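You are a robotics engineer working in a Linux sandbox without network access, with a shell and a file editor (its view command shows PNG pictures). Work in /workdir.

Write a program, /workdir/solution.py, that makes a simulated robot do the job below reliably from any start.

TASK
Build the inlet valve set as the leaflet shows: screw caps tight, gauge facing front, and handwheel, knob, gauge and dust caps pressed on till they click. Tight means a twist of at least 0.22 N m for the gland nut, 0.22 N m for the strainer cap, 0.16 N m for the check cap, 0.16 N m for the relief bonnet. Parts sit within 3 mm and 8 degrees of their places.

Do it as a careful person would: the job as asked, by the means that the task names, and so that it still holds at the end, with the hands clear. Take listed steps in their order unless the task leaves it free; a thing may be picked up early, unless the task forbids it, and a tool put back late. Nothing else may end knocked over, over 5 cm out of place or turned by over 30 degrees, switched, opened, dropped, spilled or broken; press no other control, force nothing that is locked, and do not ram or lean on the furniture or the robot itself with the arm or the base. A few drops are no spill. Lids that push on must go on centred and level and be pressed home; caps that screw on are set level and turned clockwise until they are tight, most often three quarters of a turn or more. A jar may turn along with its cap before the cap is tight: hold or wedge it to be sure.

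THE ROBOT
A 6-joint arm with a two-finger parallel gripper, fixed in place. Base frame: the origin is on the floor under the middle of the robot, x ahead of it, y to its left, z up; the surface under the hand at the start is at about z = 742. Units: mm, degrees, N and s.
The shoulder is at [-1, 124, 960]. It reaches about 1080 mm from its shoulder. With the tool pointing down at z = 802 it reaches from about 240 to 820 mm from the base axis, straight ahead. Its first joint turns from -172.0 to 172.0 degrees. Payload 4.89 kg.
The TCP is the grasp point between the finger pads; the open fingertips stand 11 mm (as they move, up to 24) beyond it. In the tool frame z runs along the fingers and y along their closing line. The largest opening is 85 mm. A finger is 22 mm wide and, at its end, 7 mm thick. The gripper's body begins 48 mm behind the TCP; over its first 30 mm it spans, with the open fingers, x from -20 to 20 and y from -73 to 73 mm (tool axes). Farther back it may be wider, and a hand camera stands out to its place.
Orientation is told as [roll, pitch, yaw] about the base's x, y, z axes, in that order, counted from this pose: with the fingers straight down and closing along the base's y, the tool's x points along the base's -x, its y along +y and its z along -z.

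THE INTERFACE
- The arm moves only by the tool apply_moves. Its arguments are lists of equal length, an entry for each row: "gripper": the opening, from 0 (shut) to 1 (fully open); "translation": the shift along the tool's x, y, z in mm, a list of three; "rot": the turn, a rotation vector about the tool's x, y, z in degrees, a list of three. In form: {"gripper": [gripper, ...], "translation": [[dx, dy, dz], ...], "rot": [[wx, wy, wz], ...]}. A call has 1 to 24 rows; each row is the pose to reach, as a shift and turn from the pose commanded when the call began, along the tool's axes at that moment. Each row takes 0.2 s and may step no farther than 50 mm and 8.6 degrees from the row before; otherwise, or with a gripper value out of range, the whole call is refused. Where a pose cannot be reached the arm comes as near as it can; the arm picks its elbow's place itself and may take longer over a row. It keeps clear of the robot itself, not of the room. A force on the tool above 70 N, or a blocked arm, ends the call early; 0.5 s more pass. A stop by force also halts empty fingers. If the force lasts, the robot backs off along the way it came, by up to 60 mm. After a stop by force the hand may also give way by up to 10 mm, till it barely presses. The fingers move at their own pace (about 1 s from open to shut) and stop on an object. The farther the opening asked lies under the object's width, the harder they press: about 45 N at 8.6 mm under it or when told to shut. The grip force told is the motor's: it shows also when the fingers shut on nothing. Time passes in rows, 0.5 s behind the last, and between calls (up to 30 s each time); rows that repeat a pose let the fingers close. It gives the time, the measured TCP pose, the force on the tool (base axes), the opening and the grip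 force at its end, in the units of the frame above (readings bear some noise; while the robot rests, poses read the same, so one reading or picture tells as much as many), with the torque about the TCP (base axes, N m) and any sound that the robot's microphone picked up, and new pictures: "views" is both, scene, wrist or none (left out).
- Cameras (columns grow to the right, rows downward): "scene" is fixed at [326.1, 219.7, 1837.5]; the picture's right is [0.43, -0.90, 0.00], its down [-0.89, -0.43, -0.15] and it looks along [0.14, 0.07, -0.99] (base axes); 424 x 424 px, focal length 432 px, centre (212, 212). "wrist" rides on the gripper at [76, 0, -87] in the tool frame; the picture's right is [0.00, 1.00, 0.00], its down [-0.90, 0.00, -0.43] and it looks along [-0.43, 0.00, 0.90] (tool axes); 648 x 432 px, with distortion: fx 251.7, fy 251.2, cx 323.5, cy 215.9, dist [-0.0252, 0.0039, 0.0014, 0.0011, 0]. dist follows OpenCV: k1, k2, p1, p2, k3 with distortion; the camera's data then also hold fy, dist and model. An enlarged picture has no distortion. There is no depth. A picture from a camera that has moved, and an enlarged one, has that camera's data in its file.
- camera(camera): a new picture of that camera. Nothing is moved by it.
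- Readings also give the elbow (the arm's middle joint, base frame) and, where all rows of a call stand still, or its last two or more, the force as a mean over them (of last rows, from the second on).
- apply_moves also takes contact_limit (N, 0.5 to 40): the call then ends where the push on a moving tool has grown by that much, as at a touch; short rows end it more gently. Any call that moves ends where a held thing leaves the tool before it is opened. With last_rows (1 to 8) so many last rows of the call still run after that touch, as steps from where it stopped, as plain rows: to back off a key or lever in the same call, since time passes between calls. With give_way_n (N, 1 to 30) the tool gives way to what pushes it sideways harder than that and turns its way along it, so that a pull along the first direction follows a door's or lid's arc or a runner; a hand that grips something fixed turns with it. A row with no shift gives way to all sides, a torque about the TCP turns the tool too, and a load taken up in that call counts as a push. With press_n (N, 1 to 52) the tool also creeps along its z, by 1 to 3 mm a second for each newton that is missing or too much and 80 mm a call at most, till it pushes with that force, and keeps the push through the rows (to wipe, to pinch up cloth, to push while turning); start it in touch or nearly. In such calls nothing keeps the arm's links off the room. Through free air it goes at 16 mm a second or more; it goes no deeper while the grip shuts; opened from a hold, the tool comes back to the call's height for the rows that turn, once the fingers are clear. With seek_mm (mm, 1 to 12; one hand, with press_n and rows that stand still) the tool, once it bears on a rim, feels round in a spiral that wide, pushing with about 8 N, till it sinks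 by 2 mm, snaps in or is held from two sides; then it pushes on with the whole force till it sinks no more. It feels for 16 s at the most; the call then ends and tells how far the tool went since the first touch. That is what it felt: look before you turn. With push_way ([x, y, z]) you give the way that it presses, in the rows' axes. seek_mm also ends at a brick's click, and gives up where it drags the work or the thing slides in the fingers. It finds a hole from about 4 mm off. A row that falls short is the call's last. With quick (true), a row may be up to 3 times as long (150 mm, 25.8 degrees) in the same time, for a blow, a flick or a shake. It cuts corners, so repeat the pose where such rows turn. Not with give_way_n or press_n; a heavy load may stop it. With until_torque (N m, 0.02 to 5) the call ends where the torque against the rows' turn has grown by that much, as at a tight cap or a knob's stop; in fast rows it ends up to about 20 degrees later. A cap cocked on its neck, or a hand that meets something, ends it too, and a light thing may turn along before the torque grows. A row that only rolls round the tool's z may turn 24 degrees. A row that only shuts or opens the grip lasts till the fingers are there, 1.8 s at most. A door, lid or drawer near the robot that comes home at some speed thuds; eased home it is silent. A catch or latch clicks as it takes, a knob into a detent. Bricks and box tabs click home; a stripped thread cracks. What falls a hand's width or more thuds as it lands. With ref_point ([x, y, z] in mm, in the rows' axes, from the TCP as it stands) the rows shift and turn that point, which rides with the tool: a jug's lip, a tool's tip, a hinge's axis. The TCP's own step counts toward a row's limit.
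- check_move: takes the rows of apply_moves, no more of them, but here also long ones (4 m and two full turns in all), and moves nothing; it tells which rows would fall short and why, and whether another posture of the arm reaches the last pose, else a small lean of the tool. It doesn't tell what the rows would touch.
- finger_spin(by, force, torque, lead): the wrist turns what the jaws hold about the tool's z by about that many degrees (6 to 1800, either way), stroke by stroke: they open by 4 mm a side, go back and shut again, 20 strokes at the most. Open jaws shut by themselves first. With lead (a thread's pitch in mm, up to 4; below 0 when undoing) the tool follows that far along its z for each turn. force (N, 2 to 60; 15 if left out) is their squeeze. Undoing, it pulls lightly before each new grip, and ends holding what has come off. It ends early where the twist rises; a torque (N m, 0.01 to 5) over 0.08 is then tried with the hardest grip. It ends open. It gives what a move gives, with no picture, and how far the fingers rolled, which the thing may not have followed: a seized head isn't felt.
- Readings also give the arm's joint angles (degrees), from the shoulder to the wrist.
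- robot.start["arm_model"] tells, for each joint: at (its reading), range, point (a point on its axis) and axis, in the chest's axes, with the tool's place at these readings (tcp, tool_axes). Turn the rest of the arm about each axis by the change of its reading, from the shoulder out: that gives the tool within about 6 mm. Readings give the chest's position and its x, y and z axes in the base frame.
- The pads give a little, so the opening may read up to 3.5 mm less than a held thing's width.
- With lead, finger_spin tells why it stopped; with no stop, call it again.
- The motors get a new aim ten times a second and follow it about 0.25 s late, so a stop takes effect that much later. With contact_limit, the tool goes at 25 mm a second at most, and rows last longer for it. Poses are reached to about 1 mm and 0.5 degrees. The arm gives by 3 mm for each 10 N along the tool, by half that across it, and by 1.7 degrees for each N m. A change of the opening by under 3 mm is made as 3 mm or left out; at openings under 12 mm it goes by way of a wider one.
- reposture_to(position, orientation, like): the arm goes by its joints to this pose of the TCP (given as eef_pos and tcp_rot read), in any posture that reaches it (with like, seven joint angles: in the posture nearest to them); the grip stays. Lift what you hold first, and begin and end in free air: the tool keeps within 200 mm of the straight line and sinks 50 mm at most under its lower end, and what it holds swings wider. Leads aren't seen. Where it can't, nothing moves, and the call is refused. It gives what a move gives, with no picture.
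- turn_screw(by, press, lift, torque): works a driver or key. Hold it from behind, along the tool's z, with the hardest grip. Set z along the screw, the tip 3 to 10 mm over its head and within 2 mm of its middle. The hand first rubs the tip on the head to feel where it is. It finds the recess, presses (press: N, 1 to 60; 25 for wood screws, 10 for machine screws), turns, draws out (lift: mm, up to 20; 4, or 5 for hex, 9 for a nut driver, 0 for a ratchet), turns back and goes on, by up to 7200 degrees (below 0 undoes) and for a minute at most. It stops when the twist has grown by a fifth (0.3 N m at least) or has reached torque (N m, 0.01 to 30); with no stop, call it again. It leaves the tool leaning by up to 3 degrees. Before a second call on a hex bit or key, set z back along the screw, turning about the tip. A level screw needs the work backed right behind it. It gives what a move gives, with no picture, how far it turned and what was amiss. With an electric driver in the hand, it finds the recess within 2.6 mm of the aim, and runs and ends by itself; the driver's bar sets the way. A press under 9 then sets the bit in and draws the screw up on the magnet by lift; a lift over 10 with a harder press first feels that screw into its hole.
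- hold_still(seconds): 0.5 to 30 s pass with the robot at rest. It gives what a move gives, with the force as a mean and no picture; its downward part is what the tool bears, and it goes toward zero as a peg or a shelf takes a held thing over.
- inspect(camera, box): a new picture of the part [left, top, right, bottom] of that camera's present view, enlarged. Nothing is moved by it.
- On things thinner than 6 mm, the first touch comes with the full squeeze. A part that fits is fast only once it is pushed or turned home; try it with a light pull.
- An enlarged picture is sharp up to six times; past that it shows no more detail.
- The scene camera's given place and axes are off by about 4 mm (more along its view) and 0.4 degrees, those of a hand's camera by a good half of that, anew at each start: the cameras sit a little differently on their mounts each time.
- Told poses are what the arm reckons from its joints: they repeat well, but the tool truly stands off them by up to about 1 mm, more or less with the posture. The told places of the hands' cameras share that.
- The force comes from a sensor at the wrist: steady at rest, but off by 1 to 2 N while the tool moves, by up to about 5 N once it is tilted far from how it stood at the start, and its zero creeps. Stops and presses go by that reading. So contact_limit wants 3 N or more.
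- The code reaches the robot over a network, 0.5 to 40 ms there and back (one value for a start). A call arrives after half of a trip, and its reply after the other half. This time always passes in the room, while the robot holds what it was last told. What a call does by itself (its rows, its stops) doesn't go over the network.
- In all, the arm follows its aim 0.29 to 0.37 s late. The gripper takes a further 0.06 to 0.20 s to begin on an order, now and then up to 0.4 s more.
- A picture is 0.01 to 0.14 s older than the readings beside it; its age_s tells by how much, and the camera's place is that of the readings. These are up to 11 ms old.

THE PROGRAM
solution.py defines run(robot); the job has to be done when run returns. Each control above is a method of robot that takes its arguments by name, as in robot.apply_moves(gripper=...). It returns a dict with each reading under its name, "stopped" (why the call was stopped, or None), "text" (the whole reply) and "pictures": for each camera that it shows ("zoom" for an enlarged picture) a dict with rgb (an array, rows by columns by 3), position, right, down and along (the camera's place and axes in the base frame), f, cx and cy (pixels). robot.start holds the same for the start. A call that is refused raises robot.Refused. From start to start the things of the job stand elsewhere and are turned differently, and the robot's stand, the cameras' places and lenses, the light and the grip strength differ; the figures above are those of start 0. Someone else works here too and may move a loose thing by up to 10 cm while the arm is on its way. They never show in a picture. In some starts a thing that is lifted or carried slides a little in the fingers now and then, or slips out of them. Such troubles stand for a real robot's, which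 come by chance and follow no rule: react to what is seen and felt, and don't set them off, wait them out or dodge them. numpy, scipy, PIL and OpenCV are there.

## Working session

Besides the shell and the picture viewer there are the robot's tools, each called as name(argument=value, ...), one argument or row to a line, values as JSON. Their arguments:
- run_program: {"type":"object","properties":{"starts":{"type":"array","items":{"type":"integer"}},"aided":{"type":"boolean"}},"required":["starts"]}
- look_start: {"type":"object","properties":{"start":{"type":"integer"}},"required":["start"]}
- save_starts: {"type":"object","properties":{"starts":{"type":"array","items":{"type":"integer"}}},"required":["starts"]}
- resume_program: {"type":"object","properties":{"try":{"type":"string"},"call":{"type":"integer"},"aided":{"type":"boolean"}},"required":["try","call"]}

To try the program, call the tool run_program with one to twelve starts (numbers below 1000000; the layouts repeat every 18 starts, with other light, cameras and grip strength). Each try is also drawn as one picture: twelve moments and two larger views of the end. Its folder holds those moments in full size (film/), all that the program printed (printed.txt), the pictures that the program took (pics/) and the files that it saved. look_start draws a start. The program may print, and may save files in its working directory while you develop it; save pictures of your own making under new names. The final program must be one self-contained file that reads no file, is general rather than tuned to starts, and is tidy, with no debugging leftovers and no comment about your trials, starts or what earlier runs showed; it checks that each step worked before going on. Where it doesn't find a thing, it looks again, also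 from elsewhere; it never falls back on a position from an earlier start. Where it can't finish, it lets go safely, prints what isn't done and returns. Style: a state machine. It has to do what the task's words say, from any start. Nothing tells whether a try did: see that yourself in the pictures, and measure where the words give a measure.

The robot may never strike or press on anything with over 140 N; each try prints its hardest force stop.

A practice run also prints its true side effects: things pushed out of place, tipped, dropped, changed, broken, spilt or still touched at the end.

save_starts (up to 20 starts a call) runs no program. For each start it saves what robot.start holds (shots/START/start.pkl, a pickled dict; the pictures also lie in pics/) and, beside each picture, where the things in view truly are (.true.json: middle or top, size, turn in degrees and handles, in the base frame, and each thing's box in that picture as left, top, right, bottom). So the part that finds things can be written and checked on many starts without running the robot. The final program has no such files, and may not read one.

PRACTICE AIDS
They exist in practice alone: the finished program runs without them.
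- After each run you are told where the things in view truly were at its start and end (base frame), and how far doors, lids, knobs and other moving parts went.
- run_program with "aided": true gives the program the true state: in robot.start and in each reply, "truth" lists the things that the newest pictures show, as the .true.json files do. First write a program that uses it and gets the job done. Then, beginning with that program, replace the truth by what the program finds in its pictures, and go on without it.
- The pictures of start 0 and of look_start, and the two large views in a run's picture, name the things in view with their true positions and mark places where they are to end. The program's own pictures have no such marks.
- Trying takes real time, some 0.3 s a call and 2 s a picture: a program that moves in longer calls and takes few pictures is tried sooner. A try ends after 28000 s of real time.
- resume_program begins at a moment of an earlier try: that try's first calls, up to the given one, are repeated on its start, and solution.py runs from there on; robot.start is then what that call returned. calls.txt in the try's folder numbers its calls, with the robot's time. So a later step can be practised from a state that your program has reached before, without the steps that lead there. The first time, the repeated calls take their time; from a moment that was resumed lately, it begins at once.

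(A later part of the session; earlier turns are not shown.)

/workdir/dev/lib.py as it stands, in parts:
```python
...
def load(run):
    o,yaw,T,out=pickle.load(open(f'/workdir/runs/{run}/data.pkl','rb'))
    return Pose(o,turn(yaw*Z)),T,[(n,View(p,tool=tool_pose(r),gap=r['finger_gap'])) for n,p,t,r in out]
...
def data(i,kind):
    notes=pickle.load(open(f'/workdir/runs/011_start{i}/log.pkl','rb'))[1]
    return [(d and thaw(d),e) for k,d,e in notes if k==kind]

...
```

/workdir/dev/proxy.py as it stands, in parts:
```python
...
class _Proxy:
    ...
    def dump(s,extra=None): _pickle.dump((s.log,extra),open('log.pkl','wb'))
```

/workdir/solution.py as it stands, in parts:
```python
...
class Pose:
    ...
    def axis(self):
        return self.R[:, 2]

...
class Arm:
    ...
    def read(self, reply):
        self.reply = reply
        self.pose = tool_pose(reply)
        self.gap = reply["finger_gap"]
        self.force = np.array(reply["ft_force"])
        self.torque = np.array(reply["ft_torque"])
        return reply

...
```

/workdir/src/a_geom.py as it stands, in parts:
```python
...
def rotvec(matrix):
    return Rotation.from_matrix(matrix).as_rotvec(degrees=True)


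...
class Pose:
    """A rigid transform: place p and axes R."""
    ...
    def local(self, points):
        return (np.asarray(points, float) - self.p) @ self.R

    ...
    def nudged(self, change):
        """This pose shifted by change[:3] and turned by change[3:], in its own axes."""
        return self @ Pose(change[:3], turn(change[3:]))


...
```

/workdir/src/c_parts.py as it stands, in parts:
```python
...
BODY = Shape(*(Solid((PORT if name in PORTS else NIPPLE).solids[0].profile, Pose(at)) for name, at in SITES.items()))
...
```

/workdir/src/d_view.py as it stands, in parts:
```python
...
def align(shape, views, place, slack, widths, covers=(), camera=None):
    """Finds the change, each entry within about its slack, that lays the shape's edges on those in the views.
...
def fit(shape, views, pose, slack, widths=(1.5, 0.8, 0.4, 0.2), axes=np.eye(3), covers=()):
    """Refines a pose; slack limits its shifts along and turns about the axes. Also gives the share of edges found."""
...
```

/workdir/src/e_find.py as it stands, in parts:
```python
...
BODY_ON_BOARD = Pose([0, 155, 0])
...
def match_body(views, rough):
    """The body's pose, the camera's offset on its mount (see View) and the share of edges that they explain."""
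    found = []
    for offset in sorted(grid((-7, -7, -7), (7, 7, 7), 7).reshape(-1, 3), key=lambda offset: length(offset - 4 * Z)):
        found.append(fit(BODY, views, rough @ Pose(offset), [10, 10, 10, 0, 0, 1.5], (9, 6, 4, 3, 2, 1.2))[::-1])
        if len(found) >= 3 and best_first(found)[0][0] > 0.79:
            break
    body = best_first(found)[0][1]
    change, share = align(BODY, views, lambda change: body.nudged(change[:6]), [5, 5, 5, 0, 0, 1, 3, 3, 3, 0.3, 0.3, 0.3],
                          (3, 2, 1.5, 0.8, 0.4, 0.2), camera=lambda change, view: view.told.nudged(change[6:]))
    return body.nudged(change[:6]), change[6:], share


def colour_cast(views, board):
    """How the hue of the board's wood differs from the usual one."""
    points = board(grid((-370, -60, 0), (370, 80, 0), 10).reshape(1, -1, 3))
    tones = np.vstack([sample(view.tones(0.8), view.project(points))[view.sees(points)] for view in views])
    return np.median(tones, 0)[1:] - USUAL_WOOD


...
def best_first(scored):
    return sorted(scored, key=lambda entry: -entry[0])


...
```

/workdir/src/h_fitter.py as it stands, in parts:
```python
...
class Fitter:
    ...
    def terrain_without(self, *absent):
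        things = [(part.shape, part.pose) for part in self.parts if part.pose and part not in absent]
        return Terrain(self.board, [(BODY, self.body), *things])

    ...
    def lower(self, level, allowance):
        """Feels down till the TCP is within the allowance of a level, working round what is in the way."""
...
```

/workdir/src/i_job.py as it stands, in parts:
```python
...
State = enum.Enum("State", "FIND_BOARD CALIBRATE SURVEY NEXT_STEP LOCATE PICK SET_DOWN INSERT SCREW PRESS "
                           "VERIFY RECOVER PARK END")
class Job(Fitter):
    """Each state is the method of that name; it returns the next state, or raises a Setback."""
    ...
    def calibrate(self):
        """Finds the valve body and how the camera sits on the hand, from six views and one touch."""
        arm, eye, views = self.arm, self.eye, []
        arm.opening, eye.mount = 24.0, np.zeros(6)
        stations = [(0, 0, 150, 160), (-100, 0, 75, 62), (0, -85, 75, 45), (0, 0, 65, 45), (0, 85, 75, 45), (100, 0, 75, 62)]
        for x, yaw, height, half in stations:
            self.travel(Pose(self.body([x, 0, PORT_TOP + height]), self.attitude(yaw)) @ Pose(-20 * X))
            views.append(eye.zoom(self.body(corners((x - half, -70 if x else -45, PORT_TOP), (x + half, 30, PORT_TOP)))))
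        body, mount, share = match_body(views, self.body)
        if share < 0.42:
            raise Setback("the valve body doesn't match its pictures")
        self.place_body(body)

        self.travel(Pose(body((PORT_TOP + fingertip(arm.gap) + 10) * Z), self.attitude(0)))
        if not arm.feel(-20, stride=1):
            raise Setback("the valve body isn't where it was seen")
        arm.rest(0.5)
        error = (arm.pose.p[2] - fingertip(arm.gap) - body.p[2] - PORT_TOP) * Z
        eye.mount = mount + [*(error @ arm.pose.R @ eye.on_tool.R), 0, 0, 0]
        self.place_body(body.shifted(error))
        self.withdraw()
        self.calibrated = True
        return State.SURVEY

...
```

```bash
cd /workdir && cat > /tmp/t.py <<'EOF'
from dev.lib import *
from multiprocessing import Pool
cv2.setNumThreads(1)
def one(i):
    D=data(i,'cal'); V=[v for v,e in D]; rough=Pose(*D[0][1]); B=Pose(*data(i,'survey')[0][1])@BODY_ON_BOARD
    out='%d rough %s %.1f\n'%(i,B.local(rough.p),rotvec(B.R.T@rough.R)[2])
    for off in ((0,0,7),(0,0,0),(0,-7,7),(0,7,7),(0,0,14)):
        for v in V: v.pose=v.told
        body,sh=fit(BODY,V,rough@Pose(off),[10,10,10,0,0,1.5],(9,6,4,3,2,1.2))
        res=''
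        for W in ((3,2,1.5,.8,.4,.2),(4,3,3,2,2,1.5,1.2,.8,.4,.2)):
            ch,s2=align(BODY,V,lambda c:body.nudged(c[:6]),[5,5,5,0,0,1,3,3,3,.3,.3,.3],W,camera=lambda c,v:v.told.nudged(c[6:]))
            res+=' | %s %s %.2f'%(np.round(B.local(body.nudged(ch[:6]).p),1),np.round(ch[6:9],1),s2)
        out+='   %s %.2f%s\n'%(np.round(B.local(body.p),1),sh,res)
    return out
for r in Pool(2).map(one,(33,32,18,29)): print(r,end='')
EOF
./py /tmp/t.py
```

```text
33 rough [ 3.83 -0.34  3.9 ] 0.2
   [-1.4  4.4 -1.8] 0.85 | [-0.7  3.5 -0.6] [-0.1  0.2 -1. ] 0.48 | [-0.  -0.  -0.6] [-0.7 -2.9 -2.6] 0.55
   [-1.4  4.4 -1.8] 0.85 | [-0.7  3.5 -0.7] [-0.1  0.2 -1. ] 0.48 | [-0.  -0.  -0.6] [-0.7 -2.9 -2.6] 0.55
   [-1.4  4.4 -1.8] 0.85 | [-0.7  3.5 -0.6] [-0.1  0.2 -1. ] 0.48 | [-0.   0.  -0.6] [-0.7 -2.9 -2.6] 0.55
   [-1.4  4.4 -1.9] 0.85 | [-0.7  3.5 -0.7] [-0.1  0.2 -1. ] 0.48 | [-0.  -0.  -0.6] [-0.7 -2.9 -2.6] 0.55
   [-1.4  4.4 -1.8] 0.85 | [-0.7  3.5 -0.6] [-0.1  0.2 -1.1] 0.48 | [-0.   0.  -0.6] [-0.7 -2.9 -2.6] 0.55
32 rough [ 4.27  0.67 -3.69] -0.3
   [ 0.8 -0.2  0.4] 0.81 | [-0.  -0.   1.2] [ 0.8  0.2 -0.1] 0.50 | [-0.  -0.   1.2] [ 0.8  0.2 -0.1] 0.50
   [ 0.8 -0.2  0.4] 0.81 | [-0.  -0.   1.2] [ 0.8  0.2 -0.1] 0.50 | [-0.  -0.   1.2] [ 0.8  0.2 -0.1] 0.50
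   [ 0.8 -0.2  0.4] 0.81 | [-0.  -0.   1.2] [ 0.8  0.2 -0.1] 0.50 | [-0.  -0.   1.2] [ 0.8  0.2 -0.1] 0.50
   [ 0.8 -0.2  0.4] 0.81 | [-0.  -0.   1.2] [ 0.8  0.2 -0.1] 0.50 | [-0.  -0.   1.2] [ 0.8  0.2 -0.1] 0.50
   [ 0.8 -0.2  0.4] 0.81 | [-0.  -0.   1.2] [ 0.8  0.2 -0.1] 0.50 | [-0.  -0.   1.2] [ 0.8  0.2 -0.1] 0.50
18 rough [-1.21  2.58  0.7 ] 0.0
   [ 0.3  3.2 -8.5] 0.70 | [-0.   1.8 -9.1] [ 0.2 -1.8 -1.2] 0.26 | [-0.2  0.8 -6.7] [ 0.3 -1.4  0.1] 0.27
   [ 0.3  2.9 -9.4] 0.70 | [-0.2  1.8 -9.1] [ 0.2 -1.6 -0.6] 0.26 | [-0.1  0.1 -4.9] [ 1.1 -1.2  2.2] 0.33
   [ 0.4  1.1 -7. ] 0.72 | [ 0.  -0.  -0.2] [ 1.4 -0.1  1.6] 0.54 | [ 0.  -0.  -0.2] [ 1.4 -0.1  1.6] 0.54
   [ 0.2  6.1 -7.6] 0.68 | [ 0.1  5.  -9.2] [ 0.5 -0.3 -1. ] 0.24 | [  0.3   3.3 -11.3] [-0.3 -1.6 -2.1] 0.25
   [ 0.3  3.5 -7.1] 0.70 | [ 0.3  1.9 -8.4] [-0.3 -1.5 -1.2] 0.26 | [-0.1  1.2 -8.4] [-0.2 -2.2 -1.6] 0.26
29 rough [-8.65 -6.04  3.41] -0.2
   [-1.5  0.9 -6.1] 0.80 | [-0.   0.  -4.6] [-0.9  0.3 -1.2] 0.52 | [-0.   0.  -4.6] [-0.9  0.3 -1.2] 0.52
   [-1.5  0.9 -6.1] 0.80 | [-0.   0.  -4.6] [-0.9  0.3 -1.2] 0.52 | [-0.   0.  -4.6] [-0.9  0.3 -1.2] 0.52
   [-1.5  0.8 -6. ] 0.80 | [-0.   0.  -4.6] [-0.9  0.3 -1.2] 0.52 | [-0.   0.  -4.6] [-0.9  0.3 -1.2] 0.52
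   [-1.5  1.  -6.3] 0.80 | [-0.   0.  -4.7] [-0.9  0.3 -1.2] 0.52 | [-0.   0.  -4.7] [-0.9  0.3 -1.2] 0.52
   [-1.5  0.9 -6.1] 0.80 | [-0.   0.  -4.6] [-0.9  0.3 -1.2] 0.52 | [-0.   0.  -4.6] [-0.9  0.3 -1.2] 0.52
```

```bash
cd /workdir && ./py - <<'EOF'
p='src/e_find.py'; s=open(p).read()
a=s.index('    found = []\n    for offset in sorted'); b=s.index('def colour_cast')
s=s[:a]+'''    def attempt(offset):
        for view in views:
            view.pose = view.told
        body, _ = fit(BODY, views, rough @ Pose(offset), [10, 10, 0, 0, 0, 1.5], (9, 6, 4, 3))
        change, share = align(BODY, views, lambda change: body.nudged(change[:6]),
                              [5, 5, 5, 0, 0, 1, 3, 3, 3, 0.3, 0.3, 0.3], (3, 3, 2, 2, 1.5, 1.2, 0.8, 0.4, 0.2),
                              camera=lambda change, view: view.told.nudged(change[6:]))
        return share, body.nudged(change[:6]), change[6:]

    found = []
    for side in (0 * X, -Y, Y, -X, X):
        found = best_first(found + [attempt(8 * side + height * Z) for height in (-7, 0, 7)])
        if found[0][0] > 0.47:
            break
    return found[0]


'''+s[b:]
s=s.replace('''"""The body's pose, the camera's offset on its mount (see View) and the share of edges that they explain."""''','''"""The share of the body's edges found, with the body's pose and the camera's offset on its mount."""''')
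open(p,'w').write(s)
p='src/i_job.py'; s=open(p).read()
s=s.replace("body, mount, share = match_body","share, body, mount = match_body")
open(p,'w').write(s)
EOF
cat > /tmp/t.py <<'EOF'
from dev.lib import *
from multiprocessing import Pool
cv2.setNumThreads(1)
def one(i):
    D=data(i,'cal'); V=[v for v,e in D]; rough=Pose(*D[0][1]); B=Pose(*data(i,'survey')[0][1])@BODY_ON_BOARD; t0=time.time()
    sh,body,m=match_body(V,rough)
    return '%d %s %s %.2f %.0fs'%(i,B.local(body.p),m,sh,time.time()-t0)
for r in Pool(2).map(one,STARTS): print(r)
EOF
./py /tmp/t.py
cat > dev/trace.py <<'EOF'


import traceback as _tb, base64 as _b64, zlib as _zlib, builtins as _bi
np.set_printoptions(precision=1,suppress=True,linewidth=250)
def _freeze(x):
    if isinstance(x,Pose): return ('Pose',x.p.tolist(),x.R.tolist())
    if isinstance(x,np.ndarray): return ('arr',x.tolist())
    if isinstance(x,Part): return ('Part',x.name)
    if isinstance(x,list): return [_freeze(y) for y in x]
    if isinstance(x,np.generic): return x.item()
    return x
def _melt(x,job):
    if isinstance(x,tuple) and x and x[0]=='Pose': return Pose(*x[1:])
    if isinstance(x,tuple) and x and x[0]=='arr': return np.array(x[1])
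    if isinstance(x,tuple) and x and x[0]=='Part': return next(p for p in job.parts if p.name==x[1])
    if isinstance(x,list): return [_melt(y,job) for y in x]
    return x
_STATIC=('name','shape','hues','site','seat','tip','onto','torque','clicks','reversible','shade','stands')
def _snap(job):
    return dict(job={k:_freeze(v) for k,v in vars(job).items() if k not in('robot','arm','eye','parts','terrain','views') and not callable(v) or isinstance(v,Pose)},
                parts=[{k:_freeze(v) for k,v in vars(p).items() if k not in _STATIC} for p in job.parts],
                arm={k:_freeze(getattr(job.arm,k)) for k in('aim','opening','clicked','pose','gap','force')},mount=job.eye.mount.tolist())
def _restore(job,s):
    for k,v in s['job'].items(): setattr(job,k,_melt(v,job))
    for p,d in zip(job.parts,s['parts']):
        for k,v in d.items(): setattr(p,k,_melt(v,job))
    for k,v in s['arm'].items(): setattr(job.arm,k,_melt(v,job))
    job.eye.mount=np.array(s['mount']); job.terrain=job.terrain_without()
_RESUME=None; _STOP=None; _HOOK=None
class _Halt(Exception): pass
def run(robot):
    r=_Proxy(robot); notes=[]; f=open('trace.txt','w',buffering=1); G=globals(); said=[]
    def log(*a,**k): _bi.print(*a,file=f)
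    def say(*a,**k):
        log(*a)
        if not str(a[0]).startswith('   #'): said.append(' '.join(map(str,a)))
    G['print']=say; G['log']=log
    if 'eef_pos' not in r.start or _RESUME: r.start=dict(r.hold_still(seconds=.5)); r.start['pictures']=r.camera(camera='wrist')['pictures']
    job=Job(r); r.verbose=True; state=State.FIND_BOARD
    if _RESUME:
        name,s=_pickle.loads(_zlib.decompress(_b64.b64decode(_RESUME))); _restore(job,s); state=State[name]; r.frame=job.body
    L=lambda pose:pose and '%s ax%s'%(job.body.local(pose.p),np.degrees(np.arcsin(np.clip(pose.axis@job.body.R,-1,1))))
    def wrapm(obj,name,after):
        old=getattr(obj,name)
        def new(*a,**k):
            o=old(*a,**k); after(o,*a); return o
        setattr(obj,name,new)
    def viewed(v,*a): v.n=r.n
    wrapm(Eye,'view',viewed)
    def pano(v,*a):
        d=dict(v.__dict__); d['rgb']=cv2.imencode('.png',np.uint8(v.rgb+.5))[1]; d['blurred']={}
        for k in('told','pose','tool'): d[k]=(d[k].p,d[k].R)
        notes.append(('pano',r.n,d))
    wrapm(Eye,'panorama',pano)
    wrapm(Finder,'sort_out',lambda o,*a:log('  survey','; '.join('%s %s'%(p.name,L(q)) for p,q in o.items())))
    wrapm(Finder,'candidates',lambda o,F,p,sp,*e:e and log('  cands',[v.n for v in F.views],' | '.join('%.2f %s'%(s,L(q)) for s,q in o[:3])))
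    wrapm(Finder,'presence',lambda o,F,p,q:log('  presence %.2f'%o,[v.n for v in F.views],L(q)))
    cur=[None]
    wrapm(Finder,'mark',lambda o,F,p,q,v:cur[0]=='PICK' and log('  mark %.2f'%o))
    oldfit=G['fit']
    def newfit(shape,views,pose,*a,**k):
        o=oldfit(shape,views,pose,*a,**k); who=_tb.extract_stack(limit=2)[0].name
        if who not in('refine','attempt','on_site'):
            R=views[0].tool.R if who=='measure_load' else job.body.R
            log('  fit',who,[v.n for v in views],'d',np.round((o[0].p-(job.arm.pose@job.held if who=='measure_load' else pose).p)@R,2).tolist(),'rot',rotvec(o[0].R@(job.arm.pose@job.held if who=='measure_load' else pose).R.T)@R,'%.2f'%o[1])
        return o
    G['fit']=newfit
    for st in State:
        if st is State.END: continue
        def make(st,old):
            def new():
                notes.append(('state',r.n,st.name,job.part.name,_snap(job))); cur[0]=st.name
                if job.body: r.frame=job.body
                log('==',st.name,job.part.name,'#%d t=%.0f'%(r.n,r.last['time']),L(job.part.pose) or '')
                if _STOP and (st.name,job.part.name)==_STOP: raise _Halt
                if _HOOK:
                    o=_HOOK(job,st)
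                    if o: return o
                return old()
            return new
        setattr(job,st.name.lower(),make(st,getattr(job,st.name.lower())))
    try: job.run(state)
    except _Halt: pass
    except Exception: say(_tb.format_exc()[-900:])
    finally:
        r.dump(notes); _bi.print('\n'.join(said))
EOF
cat > build <<'EOF'
#!/usr/bin/env python3
"""build [final] [stop=STATE:part] [resume=run:STATE:part[:k]] [hook=file]"""
import sys,glob,pickle,zlib,base64
o=dict((a.split('=',1)+[''])[:2] for a in sys.argv[1:])
s=''.join(open(f).read() for f in sorted(glob.glob('/workdir/src/*.py')))
if 'final' not in o:
    s+=open('/workdir/dev/proxy.py').read()+open('/workdir/dev/trace.py').read()
    if 'stop' in o: s+='_STOP=%r\n'%(tuple(o['stop'].split(':')),)
    if 'resume' in o:
        run,st,part,*k=o['resume'].split(':'); notes=pickle.load(open(f'/workdir/runs/{run}/log.pkl','rb'))[1]
        n=[n for n in notes if n[0]=='state' and n[2]==st and n[3]==part][int(k[0]) if k else 0]
        s+='_RESUME=%r\n'%base64.b64encode(zlib.compress(pickle.dumps((o.get('as',st),n[4])))); print('call',n[1])
    if 'hook' in o: s+=open(o['hook']).read()
compile(s,'x','exec'); open('/workdir/solution.py','w').write(s)
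EOF
chmod +x build; ./build; head -5 runs/010_start1/calls.txt; tail -3 runs/010_start1/calls.txt; df -h /workdir | tail -1; du -sh runs
```

```text
18 [ 0.   -0.    1.64] [ 1.43  0.77 -0.09 -0.16 -0.06 -0.15] 0.54 7s
20 [ 0.  -0.   2.9] [ 1.55  3.7  -2.08 -0.18 -0.08 -0.09] 0.59 8s
22 [ 0.   -0.   -1.05] [ 3.72  1.71 -0.88  0.17 -0.08  0.01] 0.57 7s
26 [ 0.   -0.   -3.81] [ 0.65 -0.26 -0.82  0.01  0.14  0.15] 0.58 8s
29 [ 0.   -0.   -2.17] [-0.86  1.33 -3.43  0.16 -0.14 -0.22] 0.53 7s
30 [ 0.    0.   -1.17] [ 0.51  0.47 -1.19  0.16 -0.07  0.31] 0.57 8s
31 [-0.   -0.   -2.13] [-0.21 -2.27 -3.75 -0.07  0.04  0.11] 0.59 8s
32 [-0.   -0.01  0.07] [ 0.78 -0.29  0.87 -0.06  0.02  0.08] 0.50 8s
33 [ 0.   -0.    2.56] [-0.73 -1.6  -5.44  0.18 -0.14 -0.14] 0.55 7s
34 [ 0.   -0.01 -5.59] [ 0.16 -3.76  2.36 -0.28 -0.17 -0.1 ] 0.59 8s
1 2.7 s apply_moves
2 2.7 s inspect
3 4.8 s apply_moves
4 4.9 s inspect
5 9.2 s apply_moves
327 891.8 s apply_moves
328 893.9 s apply_moves
329 894.0 s inspect
/dev/vda        252G  2.2G   80G   3% /
752M	runs
```

run_program(
  starts=[1,0],
  aided=true,
)

```text
start 1: the program ran to its end; ended at 1568 s after 929 calls; force stops 0; side effects: vs wheel is still touched; picture: runs/012_start1/film.png
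truly, at the start (base frame, mm): seat bush middle [492.0, 191.0, 753.0], turned -60.0 degrees; tap spindle middle [451.0, 299.0, 771.0], turned 68.0 degrees; strainer basket middle [463.0, 362.0, 762.0], turned -48.0 degrees; fibre seal middle [505.0, 282.0, 757.0], turned -53.0 degrees; fibre seal middle [624.0, 122.0, 757.0], turned -53.0 degrees; check poppet middle [458.0, 254.0, 762.0], turned -116.0 degrees; check spring middle [654.0, 473.0, 759.0], turned -77.0 degrees; relief piston middle [593.0, 158.0, 771.0], turned -129.0 degrees; relief spring middle [553.0, 124.0, 762.0], turned -80.0 degrees; spring collar middle [807.0, 127.0, 758.0], turned -53.0 degrees; gland nut middle [319.0, 465.0, 759.0], turned -95.0 degrees; tap handwheel middle [478.0, 568.0, 752.0], turned -53.0 degrees; strainer cap middle [520.0, 512.0, 764.0], turned -53.0 degrees; check cap middle [539.0, 219.0, 764.0], turned -130.0 degrees; relief bonnet middle [596.0, -139.0, 751.0], turned -70.0 degrees; test knob middle [771.0, -74.0, 753.0], turned -53.0 degrees
truly, at the end (base frame, mm): tap spindle middle [609.0, 399.0, 827.0], turned 68.0 degrees; fibre seal middle [768.0, 189.0, 814.0], turned -53.0 degrees; gland nut middle [609.0, 400.0, 811.0], turned -104.0 degrees; tap handwheel middle [614.0, 239.0, 1026.0], turned -53.0 degrees; strainer cap middle [649.0, 347.0, 815.0], turned -55.0 degrees; check cap middle [689.0, 295.0, 816.0], turned -130.0 degrees; relief bonnet middle [728.0, 242.0, 829.0], turned -58.0 degrees; test knob middle [771.0, -74.0, 753.0], turned -53.0 degrees; pressure gauge middle [891.0, 15.0, 788.0], turned -53.0 degrees; dust cap middle [420.0, 507.0, 754.0], turned 84.0 degrees; dust cap middle [723.0, -12.0, 754.0], turned 171.0 degrees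; valve body middle [679.0, 287.0, 778.0], turned -53.0 degrees; valve kit board middle [641.0, 259.0, 748.0], turned -53.0 degrees; valve set leaflet middle [861.0, 472.0, 866.0], turned -56.0 degrees
handwheel, SURVEY: the part is nowhere in sight
handwheel, SURVEY: the part is nowhere in sight
handwheel, SURVEY: the part is nowhere in sight
handwheel, SURVEY: the part is nowhere in sight
handwheel, SURVEY: the part is nowhere in sight
handwheel, SURVEY: the part is nowhere in sight
handwheel, SURVEY: the part is nowhere in sight
handwheel, SURVEY: the part is nowhere in sight
handwheel, SURVEY: the part is nowhere in sight
handwheel, SURVEY: the part is nowhere in sight
handwheel, SURVEY: the part is nowhere in sight
Not done: handwheel, test knob, pressure gauge, blue dust cap, red dust cap

start 0: the program ran to its end; ended at 1719 s after 1008 calls; force stops 0; side effects: vs gauge is still touched; picture: runs/012_start0/film.png
truly, at the start (base frame, mm): seat bush middle [219.0, 510.0, 750.0], turned 3.0 degrees; tap spindle middle [367.0, 259.0, 751.0], turned 106.0 degrees; strainer basket middle [570.0, 296.0, 771.0], turned -130.0 degrees; fibre seal middle [449.0, 363.0, 766.0], turned -56.0 degrees; fibre seal middle [561.0, 197.0, 766.0], turned -56.0 degrees; check poppet middle [415.0, 508.0, 771.0], turned -102.0 degrees; check spring middle [637.0, 530.0, 768.0], turned -78.0 degrees; relief piston middle [615.0, -91.0, 750.0], turned 83.0 degrees; relief spring middle [529.0, 145.0, 771.0], turned -175.0 degrees; spring collar middle [744.0, 194.0, 767.0], turned -56.0 degrees; gland nut middle [379.0, 392.0, 768.0], turned -17.0 degrees; tap handwheel middle [436.0, 650.0, 761.0], turned -56.0 degrees; strainer cap middle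 [476.0, 592.0, 773.0], turned -56.0 degrees; check cap middle [518.0, 257.0, 773.0], turned -55.0 degrees; relief bonnet middle [571.0, -65.0, 760.0], turned 126.0 degrees; test knob middle [698.0, -6.0, 762.0], turned -56.0 degrees
truly, at the end (base frame, mm): gland nut middle [559.0, 476.0, 820.0], turned -34.0 degrees; tap handwheel middle [560.0, 477.0, 861.0], turned -56.0 degrees; strainer cap middle [596.0, 421.0, 824.0], turned -61.0 degrees; relief bonnet middle [670.0, 312.0, 838.0], turned 49.0 degrees; test knob middle [670.0, 312.0, 869.0], turned -56.0 degrees; pressure gauge middle [551.0, 310.0, 1019.0], turned 34.0 degrees; dust cap middle [374.0, 608.0, 763.0], turned -56.0 degrees; dust cap middle [652.0, 66.0, 763.0], turned -47.0 degrees; valve body middle [623.0, 360.0, 787.0], turned -56.0 degrees; valve kit board middle [584.0, 333.0, 757.0], turned -56.0 degrees; valve set leaflet middle [841.0, 466.0, 875.0], turned -53.0 degrees
pressure gauge, PRESS: the part didn't click
pressure gauge, SURVEY: the part is nowhere in sight
pressure gauge, SURVEY: the part is nowhere in sight
pressure gauge, SURVEY: the part is nowhere in sight
pressure gauge, SURVEY: the part is nowhere in sight
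pressure gauge, SURVEY: the part is nowhere in sight
pressure gauge, SURVEY: the part is nowhere in sight
pressure gauge, SURVEY: the part is nowhere in sight
pressure gauge, SURVEY: the part is nowhere in sight
pressure gauge, SURVEY: the part is nowhere in sight
pressure gauge, SURVEY: the part is nowhere in sight
Not done: pressure gauge, blue dust cap, red dust cap
```

```bash
cd /workdir && cat > tr <<'EOF'
#!/bin/bash
# tr run from to [width]  : trace between two patterns
sed -n "/$2/,/$3/p" /workdir/runs/$1/trace.txt | sed "s/'stopped': '[^']*the force on the tool changed by as much as was asked[^']*'/TOUCH/; s/[][,'{}]//g; s/  */ /g; s/contact_limit: /cl/; s/ apply / /" | grep . | cut -c1-${4:-220}
EOF
chmod +x tr; ./tr 012_start1 "== INSERT handwheel" "== SURVEY" | head -60; ./tr 012_start0 "== INSERT pressure" "== SURVEY" | head -70
```

```text
== INSERT handwheel #439 t=1015 
 # 440 -131.5 13.9 145.4 37.1 F -0.6 0.2 0.1 Tz 0.0 gap 40.9 50.4 
 # 441 -131.7 22.7 145.1 37.1 F -0.9 0.8 0.2 Tz 0.01 gap 40.9 50.4 
 fit measure_load 442 d 0.17 0.51 -0.11 rot -0. -0.1 0. 0.59
 fit measure_load 442 d -0.43 0.44 0.59 rot -0.1 -1.3 -0. 0.65
 fit measure_load 442 d -0.76 0.35 1.04 rot -0.2 -2. 0. 0.62
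 fit measure_load 442 d -0.24 0.47 0.35 rot -0.1 -1. -0. 0.65
 fit measure_load 442 d -1.37 0.26 1.93 rot -0.1 -3.2 0. 0.61
 fit measure_load 442 d -1.74 0.25 2.42 rot -0. -4.1 0. 0.61
 fit measure_load 442 d -0.91 0.38 1.22 rot -0. -1.8 -0. 0.64
 fit measure_stack 443 d -0.02 0.3 0.0 rot 0. 0. 0. 0.63
 fit measure_target 443 d 0.15 -0.51 0.0 rot 0. 0. 0. 0.53
 # 444 -131.0 2.7 132.7 37.1 F 0.9 1.5 17.5 Tz 0.02 gap 40.9 50.6 
 # 445 -130.9 -0.1 125.0 37.0 F 7.1 4.5 1.0 Tz 0.03 gap 40.9 50.8 heard: snap
 # 446 -130.9 -0.2 125.0 37.0 F 5.5 1.0 1.8 Tz 0.03 gap 40.9 50.7 
 # 447 cl5 -130.9 -0.1 125.0 37.0 F 2.9 0.2 0.4 Tz 0.03 gap 40.9 50.7 stopped: "stopped in row 4: the force on the tool changed by as much as was asked; the commanded pose now lies on the rows line as far along as the to
== PRESS handwheel #447 t=1028 
 # 448 -130.9 -0.2 125.0 37.0 F 5.0 0.7 3.8 Tz 0.03 gap 40.9 49.8 
 # 449 -131.0 -0.3 125.0 37.0 F 4.4 0.3 8.2 Tz 0.03 gap 40.9 50.4 
 # 450 -131.0 -0.3 125.0 37.0 F 2.9 -0.4 12.2 Tz 0.03 gap 40.9 50.3 
 # 451 -131.0 -0.3 125.0 37.0 F 2.1 -0.5 16.3 Tz 0.04 gap 40.9 50.8 
 # 452 -131.0 -0.3 125.0 37.0 F 1.3 -1.0 21.0 Tz 0.03 gap 40.9 50.5 
 # 453 -131.0 -0.3 124.9 37.0 F 0.2 -1.2 24.9 Tz 0.03 gap 40.9 51.0 
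 # 454 -131.0 -0.3 124.6 37.0 F -0.4 -1.6 28.4 Tz 0.0 gap 40.9 51.3 
 # 455 -131.1 -0.1 123.3 37.0 F -0.4 -1.4 28.5 Tz -0.01 gap 40.9 50.6 
 # 456 -130.9 -0.2 120.5 37.0 F -0.3 -1.6 27.9 Tz 0.0 gap 40.9 49.6 
 # 457 -130.9 -0.1 120.5 37.0 F 1.7 5.8 0.2 Tz -0.03 gap 40.9 49.5 
 # 458 -130.9 -0.2 120.5 37.0 F -0.9 0.6 0.6 Tz 0.01 gap 53.5 0.0 
 # 459 -131.1 -0.7 125.4 37.0 F -0.8 0.6 -0.1 Tz -0.01 gap 53.5 0.2 
 # 460 -130.8 -0.7 125.6 37.0 F -1.1 0.8 0.1 Tz 0.0 gap 40.9 50.0 
 # 461 -131.4 -1.5 144.0 37.0 F -0.7 0.7 -0.2 Tz 0.01 gap 40.9 49.6 heard: pop
 # 462 cl5 -131.1 -1.6 127.7 37.0 F -0.2 0.7 0.4 Tz 0.01 gap 40.9 49.6 
 # 463 -131.1 -1.4 126.9 37.0 F -1.0 0.5 3.8 Tz 0.02 gap 40.9 49.7 
 # 464 -131.0 -1.1 126.8 37.0 F -1.1 0.7 7.0 Tz 0.01 gap 40.9 49.6 
 # 465 -131.1 -1.2 126.8 37.0 F -0.4 0.8 10.8 Tz 0.02 gap 40.9 50.0 
 # 466 -131.1 -0.9 126.7 37.0 F -0.6 0.8 15.0 Tz 0.02 gap 40.9 49.9 
 # 467 -130.9 -1.0 125.8 37.0 F -1.9 -0.2 17.4 Tz 0.01 gap 40.9 49.5 heard: snap
 # 468 -131.4 -1.8 147.7 37.0 F -0.7 0.8 -0.5 Tz -0.01 gap 40.9 50.3 heard: pop
== VERIFY handwheel #468 t=1060 -131.2 -0.5 95.9 ax-0.1 -0.6 89.4
 # 469 -82.1 9.8 199.6 37.0 F -1.0 1.0 0.0 Tz -0.01 gap 40.9 49.6 
 # 471 -182.2 10.2 198.3 36.6 F -0.2 0.3 0.3 Tz -0.01 gap 40.9 49.1 
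 fit measure_stack 470 472 d 0.08 -0.54 0.0 rot 0. 0. 0. 0.61
 presence 0.16 470 472 -131.6 -0.7 99. ax 0. -0. 90.
 presence 0.24 470 472 -130.9 -3.6 96. ax 0.5 -3.8 86.2
 presence 0.24 470 472 -130.9 -3.6 96. ax 0.5 -3.8 86.2
== SURVEY handwheel #472 t=1064 
== INSERT pressure gauge #555 t=1212 
 # 556 158.6 -0.1 156.8 -55.8 F -0.1 0.6 -0.7 Tz -0.01 gap 22.0 43.8 
 fit measure_load 557 d 0.08 -0.31 -0.03 rot -0.3 -0. 0. 0.55
 fit measure_load 557 d -6.21 -0.49 -0.46 rot -0.1 -6.5 0. 0.60
 fit measure_load 557 d -9.49 -0.51 -0.93 rot -0.1 -9.9 0. 0.61
 fit measure_load 557 d 0.23 -0.18 -0.13 rot -0.4 0.1 -0. 0.56
 fit measure_load 557 d -0.9 -0.34 1.67 rot -0.3 -0.4 -0. 0.46
 fit measure_load 557 d -7.37 -0.38 1.35 rot -0.3 -6.9 0. 0.47
 fit measure_load 557 d 0.17 -0.18 0.04 rot -0.4 0.1 -0. 0.56
 fit measure_stack 558 d -0.36 -0.53 0.0 rot 0. 0. 0. 0.54
 # 559 134.1 -0.0 144.9 -55.9 F -0.8 -0.1 -0.4 Tz -0.01 gap 22.0 43.8 
 # 560 cl5 134.2 0.4 142.1 -55.9 F -0.1 0.4 0.7 Tz 0.02 gap 22.0 44.1 stopped: "stopped in row 4: the force on the tool changed by as much as was asked; the commanded pose now lies on the rows line as far along as the to
 # 561 cl8 134.4 0.5 142.1 -55.8 F -0.3 0.5 1.0 Tz 0.01 gap 22.0 44.0 stopped: "stopped in row 4: the force on the tool changed by as much as was asked; the commanded pose now lies on the rows line as far along as the to
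 # 562 press_n: 12 seek_mm: 4 push_way: -0.1699755958587946 0.0035281999603272345 0.9854419559859868 137.3 -4.7 137.0 -55.6 F 4.7 3.8 9.0 Tz -0.06 gap 22.0 44.0 the tool went since the first touch: -2.6 -5.3 -4.7
 # 563 137.1 -4.5 137.0 -55.6 F 4.4 1.9 8.0 Tz -0.03 gap 22.0 44.2 
 # 564 cl8 137.6 -4.5 137.0 -55.6 F 0.2 0.7 1.6 Tz -0.01 gap 22.0 44.4 stopped: "stopped in row 4: the force on the tool changed by as much as was asked; the commanded pose now lies on the rows line as far along as the t
 # 565 press_n: 12 seek_mm: 4 push_way: -0.19423435121997198 0.0068483032801200105 0.9809312501640166 142.4 0.8 130.3 -55.2 F -0.5 -0.1 4.6 Tz 0.01 gap 22.0 43.9 stopped: stopped in row 6: it sank and bears again or is h
 # 566 cl8 142.5 0.9 130.2 -55.2 F -0.4 0.5 3.6 Tz -0.01 gap 22.0 44.1 stopped: "stopped in row 4: the force on the tool changed by as much as was asked; the commanded pose now lies on the rows line as far along as the t
== PRESS pressure gauge #566 t=1254 
 # 567 142.8 1.2 129.4 -55.2 F 0.0 0.3 5.8 Tz 0.0 gap 22.0 43.9 
 # 568 142.9 1.5 128.2 -55.2 F -1.4 0.5 6.9 Tz 0.0 gap 22.0 44.5 
 # 569 142.9 1.2 127.8 -55.1 F -0.9 1.1 11.0 Tz 0.0 gap 22.0 45.0 
 # 570 143.0 1.5 127.9 -55.1 F -2.9 0.7 15.8 Tz 0.03 gap 22.0 44.0 
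 # 571 142.9 1.2 127.7 -55.1 F -2.1 0.9 17.4 Tz 0.0 gap 22.0 44.5 
 # 572 143.0 1.1 127.4 -55.1 F -3.2 1.2 21.6 Tz 0.02 gap 22.0 44.5 
 # 573 143.0 1.4 127.4 -55.1 F -4.9 0.4 26.2 Tz 0.03 gap 22.0 44.0 
 # 574 143.2 1.2 127.0 -55.1 F -4.8 1.3 30.1 Tz 0.04 gap 22.0 45.0 
 # 575 143.2 1.2 127.0 -55.0 F -5.4 1.3 34.4 Tz 0.05 gap 22.0 44.2 
 # 576 143.1 0.9 127.7 -55.0 F -1.6 0.4 6.5 Tz 0.01 gap 22.0 43.7 
 # 577 143.2 1.1 127.7 -55.0 F -0.5 0.4 0.6 Tz -0.01 gap 34.0 0.0 
 # 578 143.4 1.3 130.8 -55.0 F -0.4 0.2 0.3 Tz -0.01 gap 34.0 0.1 
 # 579 143.5 1.1 130.8 -55.0 F -0.7 -0.5 0.2 Tz 0.0 gap 22.0 45.0 
 # 580 140.9 -0.7 170.1 -55.0 F -0.9 0.0 -0.5 Tz -0.01 gap 22.0 45.3 
 # 581 cl5 140.8 -0.8 154.2 -55.0 F -0.9 0.2 0.0 Tz 0.01 gap 22.0 44.8 
 # 582 141.0 -0.9 152.4 -55.0 F -0.3 0.8 0.0 Tz 0.02 gap 22.0 44.5 
 # 583 140.7 -0.8 149.6 -55.0 F -0.4 0.4 0.1 Tz 0.03 gap 22.0 44.4 
 # 584 140.9 -0.7 148.2 -55.0 F -0.4 0.5 -0.2 Tz 0.01 gap 22.0 44.9 
 # 585 140.9 -0.5 145.5 -55.0 F -0.5 0.1 -0.4 Tz 0.01 gap 22.0 45.2 
 # 586 140.7 -0.8 176.2 -55.0 F -0.1 0.5 -0.7 Tz -0.01 gap 22.0 44.9 
pressure gauge PRESS: the part didnt click
== RECOVER pressure gauge #586 t=1284 140. -0.6 56.2 ax 0.4 0.7 89.2
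 # 587 hold_ seconds: 2 140.7 -0.8 176.1 -55.0 F -0.3 0.2 -0.7 Tz -0.01 gap 22.0 44.9 
 # 588 140.7 -0.9 181.1 -55.0 F 0.1 -0.2 -0.6 Tz 0.0 gap 22.0 44.5 
== VERIFY pressure gauge #588 t=1288 140. -0.6 56.2 ax 0.4 0.7 89.2
 # 589 139.3 49.7 196.2 101.6 F -0.1 0.6 -1.2 Tz 0.01 gap 22.0 45.0 
 # 590 139.5 50.5 195.7 103.9 F -0.2 0.6 -1.1 Tz 0.0 gap 22.0 44.4 
 # 592 105.5 -43.2 196.0 104.4 F 0.5 0.6 -1.0 Tz 0.0 gap 22.0 44.6 
 fit measure_stack 591 593 d -0.32 -0.37 0.0 rot 0. 0. 0. 0.46
 presence 0.62 591 593 131.6 -0.8 55.5 ax-0.2 0.4 89.5
 presence 0.69 591 593 136.8 1.6 54.4 ax-6.7 -2.9 82.7
 presence 0.69 591 593 137.2 1.5 55.6 ax-6.8 -2.7 82.6
 presence 0.67 591 593 137.6 1.5 59.7 ax-5.3 -2.9 84. 
 presence 0.67 591 593 137.8 1.4 61.8 ax-4.9 -2.3 84.6
 presence 0.62 591 593 138.8 -2.1 67.2 ax-8.5 1.5 81.4
== SURVEY pressure gauge #593 t=1297 
```

```bash
cd /workdir && cat > tr <<'EOF'
#!/bin/bash
sed -n "/$2/,/$3/p" /workdir/runs/$1/trace.txt | sed -E "s/'stopped': .stopped in row [0-9]+: the force on the tool changed by as much.{0,95}/TOUCH/; s/'push_way': [^]]*//; s/[][,'{}]//g; s/ +/ /g; s/contact_limit: /cl/; s/ apply / /; s/ Tz -?0.0[0-9]?//" | grep . | cut -c1-${4:-220}
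EOF
for r in 012_start1 012_start0; do echo $r; ./tr $r "== FIND" "== SURVEY [hp]" | awk '/== LOCATE/{printf "\n%s %s:",$3,$4} /cands/{printf " C%s",$4} /mark/{printf " m%s",$2} /presence/{printf " p%s",$2} /seek/{printf " SEEK"} /measure_stack/{printf " S(%s %s)",$(NF-7),$(NF-6)} /measure_target/{printf " G(%s %s)",$(NF-7),$(NF-6)} /cl8/{printf " cl8"} /RECOVER/{printf " RECOVER"}'; echo; done; ./tr 012_start0 "== FIND" "== SURVEY [hp]" | grep -E "== (INSERT|SET_DOWN)|measure_load" | awk '/==/{printf "\n%s %s %s:",$2,$3,$4} /fit/{printf " [%s %s r%s %s]",$5,$7,$10,$NF}'
```

```text
012_start1

seat bush: C2.10 m2.19 S(-0.01 -0.22) S(0.03 -0.1) p1.42 p1.42 p1.42 p1.19 p1.22 p1.19
strainer basket: C1.80 m1.99 S(-0.1 0.0) S(-0.0 -0.25) p1.44 p1.43 p1.44 p1.43 p1.09 p0.98
check poppet: C2.06 m2.10 S(-0.07 0.12) S(-0.09 0.02) p1.61 p1.61 p1.61 p1.34 p1.08 p0.92
relief piston: C2.15 m2.23 S(0.12 0.24) S(0.03 0.06) p1.79 p1.80 p1.79 p1.79 p1.44 p1.38
tap spindle: C2.13 m2.22 S(-0.0 -0.09) S(-0.0 0.03) p1.27 p1.27 p1.28 p1.28 p1.28
filter seal: C2.21 m2.24 S(-0.06 0.09) G(0.0 0.2) S(-0.08 -0.08) p1.60 p1.66 p1.66
gauge seal: C2.17 m2.19 S(-0.09 0.09) S(0.11 0.01) p1.64 p1.62 p1.62
check spring: C1.92 m1.85 S(-0.03 0.18) G(0.11 -0.03) S(-0.13 -0.11) p1.38 p1.40 p1.39 p1.33
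relief spring: C2.10 m2.05 S(-0.12 0.22) G(-0.01 -0.07) S(0.03 -0.12) p1.45 p1.44 p1.41 p1.42
spring collar: C2.20 m2.20 S(0.03 0.09) G(-0.18 0.1) S(-0.07 -0.11) p1.29 p1.30 p1.29
gland nut: C2.05 m2.22 S(0.04 0.07) S(-0.02 0.03) p1.34 p1.34 p1.34
strainer cap: C2.04 m2.15 S(0.09 -0.15) S(0.12 -0.03) p1.58 p1.58 p1.58
check cap: C2.11 m2.19 S(-0.09 -0.1) S(-0.14 0.05) p1.57 p1.57 p1.57
relief bonnet: C1.99 m2.05
relief bonnet: C2.01 m2.12 S(0.13 -0.18) S(0.29 0.08) p1.31 p1.31 p1.31
handwheel #427: C2.21 m2.29 S(-0.02 0.3) G(0.15 -0.51) S(0.08 -0.54) p0.16 p0.24 p0.24
012_start0

seat bush: C2.06 m2.16 S(0.04 0.12) S(0.11 0.0) p1.52 p1.51 p1.51 p1.18 p1.22 p1.14
strainer basket: C1.81 m1.84 S(0.06 -0.05) S(0.12 -0.01) p1.41 p1.41 p1.40 p1.40 p1.16 p0.99
check poppet: C2.03 m2.12 S(-0.13 0.09) S(-0.15 0.05) p1.61 p1.60 p1.35 p1.28 p1.25 p0.98
relief piston: C1.79 m2.00
relief piston: C1.78 m1.65
relief piston: C2.01 m2.11 S(0.09 0.06) S(-0.08 -0.03) p1.78 p1.79 p1.79 p1.79 p1.47 p1.29
tap spindle: C1.89 m1.98
tap spindle: C1.90 m1.95 S(0.01 -0.19) S(0.09 -0.11) p1.22 p1.22 p1.22 p1.22 p1.22
filter seal: C2.13 m2.14 S(0.19 0.13) G(-0.16 -0.05) S(0.07 0.1) p1.30 p1.33 p1.33
gauge seal: C2.17 m2.14 S(-0.09 0.13) S(-0.11 0.22) p1.65 p1.64 p1.64
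check spring: C1.83 m1.71 S(-0.02 -0.04) G(0.15 -0.1) S(-0.11 0.02) p1.36 p1.36 p1.36 p1.28
relief spring: C2.05 m2.06 S(0.11 0.18) G(0.04 -0.02) S(-0.08 0.09) p1.29 p1.29 p1.27 p1.27
spring collar: C2.18 m2.18 S(-0.04 0.22) G(-0.07 0.2) S(-0.08 -0.19) p1.28 p1.28 p1.28
gland nut: C2.08 m2.22 S(0.04 -0.03) S(-0.17 0.49) p1.31 p1.32 p1.32
strainer cap: C2.01 m2.14 S(-0.17 0.41) S(-0.35 0.09) p1.57 p1.57 p1.57
check cap: C2.03 m2.06 S(-0.4 -0.47) S(-0.36 0.02) p1.57 p1.57 p1.57
relief bonnet: C1.91 m1.93
relief bonnet: C2.00 m2.09 S(-0.37 -0.14) S(-0.52 -0.53) p1.26 p1.26 p1.26
handwheel #478: C2.21 m2.32 S(-0.41 0.14) G(0.2 -0.89) S(-0.22 -0.67) p1.79 p1.81 p1.81
test knob: C2.17 m2.27 S(-0.19 0.05) G(0.45 -0.13) S(-0.2 -0.45) p1.78 p1.78 p1.78
pressure gauge: C2.04 m1.55 S(-0.36 -0.53) cl8 SEEK cl8 SEEK cl8 RECOVER S(-0.32 -0.37) p0.62 p0.69 p0.69 p0.67 p0.67 p0.62

INSERT seat bush: [0.43 0.11 r0.1 0.59] [0.53 0.2 r0.7 0.61] [0.42 0.27 r0.4 0.61] [0.64 0.1 r0.9 0.61] [0.2 0.74 r0.8 0.60] [0.06 0.8 r0.4 0.59] [0.31 0.66 r1. 0.60]
INSERT strainer basket: [-0.44 -0.08 r0. 0.77] [-0.46 -0.07 r-0. 0.77] [-3.98 -0.89 r-8.4 0.48] [4.15 -0.36 r10.1 0.36] [-0.74 0.52 r0.2 0.75] [-4.5 3.22 r-5.4 0.35] [4.03 4.33 r11.2 0.37]
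INSERT check poppet: [-0.21 -0.09 r0.1 0.48] [-0.15 0.08 r0.7 0.53] [-0.24 0.12 r0.5 0.53] [6.23 -0.46 r12.4 0.21] [1.2 4.97 r-0.1 0.27] [-3.21 4.05 r-9.1 0.27] [4.73 3.6 r10.3 0.25]
SET_DOWN relief piston: [0.11 -0.03 r0. 0.62] [0.06 0.27 r1. 0.64] [0.19 1.03 r-6. 0.31] [0.4 1.52 r8.1 0.54] [-0.1 0.94 r-1.6 0.51] [-0.74 3.42 r-8.7 0.37] [-0.01 0.56 r1.7 0.64]
SET_DOWN relief piston: [-0.26 -0.03 r0. 0.66] [-0.02 -0.28 r0.2 0.66] [-0.85 0.57 r-0.5 0.60] [4.25 3.73 r13.7 0.31] [-2.13 2.02 r-1.2 0.57] [-2.82 2.73 r-1.7 0.53] [-1.09 3.69 r8.3 0.38]
INSERT relief piston: [-0.01 -0.09 r0.1 0.63] [0.15 -0.37 r0. 0.65] [0.01 -0.08 r0.1 0.64] [0.34 -0.77 r-0.1 0.65] [-2.28 3.66 r-5.1 0.41] [-2.97 4.47 r-5.2 0.38] [3.51 3.0 r6.7 0.28]
SET_DOWN tap spindle: [-0.36 -0.06 r-0. 0.54] [-0.39 -0.1 r-0.2 0.54] [-0.13 -1.64 r-3.2 0.56] [-0.92 4.54 r8. 0.40] [-1.0 0.58 r-1.2 0.50] [-0.4 -1.4 r-3.6 0.54] [-2.43 6.8 r6.1 0.33]
INSERT tap spindle: [-0.22 0.09 r-0. 0.43] [-0.97 1.05 r-1. 0.49] [-2.44 2.65 r-5.8 0.46] [2.64 -2.97 r5.2 0.38] [-1.15 1.61 r-0.6 0.48] [-2.41 2.75 r-5.7 0.46] [3.37 -1.73 r11.5 0.30]
INSERT filter seal: [-0.11 0.23 r0.1 0.40] [-0.54 0.89 r-0.1 0.45] [-1.27 1.71 r-3.7 0.42] [0.56 -0.75 r2.7 0.43] [-1.39 2.16 r-2.5 0.44] [-1.27 2.73 r-11.3 0.31] [-0.54 3.91 r9.1 0.28]
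INSERT gauge seal: [-0.33 0.17 r0.1 0.44] [-0.43 0.35 r0.5 0.48] [-1.01 0.68 r-3.1 0.37] [-0.06 -0.17 r1.2 0.46] [-0.99 1.16 r-0.4 0.46] [-2.14 2.52 r-4.3 0.35] [-0.22 3.19 r7.8 0.39]
INSERT check spring: [0.02 0.07 r-0.1 0.24] [-0.22 0.15 r-1.6 0.40] [-3.05 -0.08 r-8.5 0.27] [2.43 0.23 r6.1 0.22] [-0.57 4.09 r-1.6 0.22] [-2.91 4.29 r-11.7 0.33] [1.0 3.06 r6.8 0.19]
INSERT relief spring: [-0.22 -0.04 r-0. 0.49] [-1.15 -0.79 r-3.9 0.47] [-4.49 -0.78 r-14. 0.48] [0.22 -0.27 r0.5 0.50] [-3.02 4.03 r-7.2 0.45] [-3.98 4.23 r-8.8 0.47] [4.9 4.11 r12.9 0.39]
INSERT spring collar: [-0.22 -0.04 r-0. 0.53] [0.03 -0.4 r1.4 0.58] [-0.4 0.05 r-1.5 0.54] [0.24 -0.58 r2.2 0.58] [-1.03 1.18 r0.6 0.53] [-1.59 1.85 r-2. 0.52] [-1.3 3.31 r6.1 0.33]
INSERT gland nut: [0.12 0.41 r0.1 0.62] [0.08 0.71 r0.7 0.64] [0.04 0.7 r0.5 0.64] [0.11 0.71 r0.9 0.65] [0.03 0.8 r0.7 0.64] [-0.01 0.79 r0.5 0.63] [0.06 0.8 r0.9 0.65]
INSERT strainer cap: [-0.09 -0.3 r0.2 0.54] [0.12 -0.48 r0.4 0.55] [0.09 -0.46 r0.4 0.56] [0.17 -0.53 r0.4 0.56] [0.01 -0.26 r0.5 0.55] [-0.03 -0.23 r0.5 0.55] [0.07 -0.31 r0.5 0.56]
INSERT check cap: [0.22 0.0 r0.2 0.51] [0.43 0.17 r0.8 0.57] [0.4 0.19 r0.8 0.57] [0.45 0.16 r0.9 0.57] [0.36 0.4 r1. 0.57] [0.33 0.4 r0.9 0.57] [0.38 0.39 r1. 0.57]
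SET_DOWN relief bonnet: [0.14 0.3 r-0.1 0.46] [-1.15 1.16 r-3.2 0.59] [-4.74 4.88 r-11.9 0.35] [-1.0 1.61 r-2.1 0.58] [0.23 2.79 r-3.9 0.39] [-4.68 4.87 r-11.8 0.35] [3.57 1.8 r9.9 0.32]
INSERT relief bonnet: [0.27 -0.08 r0.1 0.49] [0.34 -0.24 r-0. 0.50] [0.33 -0.23 r-0. 0.50] [0.35 -0.23 r0. 0.49] [0.26 -0.0 r0.1 0.49] [-1.85 3.53 r-3.3 0.24] [0.27 0.01 r0.1 0.49]
INSERT handwheel #490: [0.19 -0.04 r-0.1 0.53] [-0.24 0.34 r-1.1 0.60] [-0.47 0.78 r-2.9 0.63] [-0.08 0.15 r-0.9 0.59] [-1.99 2.5 r-4. 0.59] [-2.22 2.82 r-4.9 0.60] [-1.56 1.92 r-2.7 0.67]
INSERT test knob: [-0.09 -0.05 r0. 0.73] [0.18 -0.25 r1.1 0.78] [0.14 -0.22 r1. 0.77] [0.23 -0.29 r1.2 0.78] [0.03 -0.06 r1. 0.77] [-1.45 -1.23 r-19.3 0.40] [0.06 -0.07 r1.1 0.76]
INSERT pressure gauge: [0.08 -0.03 r-0. 0.55] [-6.21 -0.46 r-6.5 0.60] [-9.49 -0.93 r-9.9 0.61] [0.23 -0.13 r0.1 0.56] [-0.9 1.67 r-0.4 0.46] [-7.37 1.35 r-6.9 0.47] [0.17 0.04 r0.1 0.56]
```

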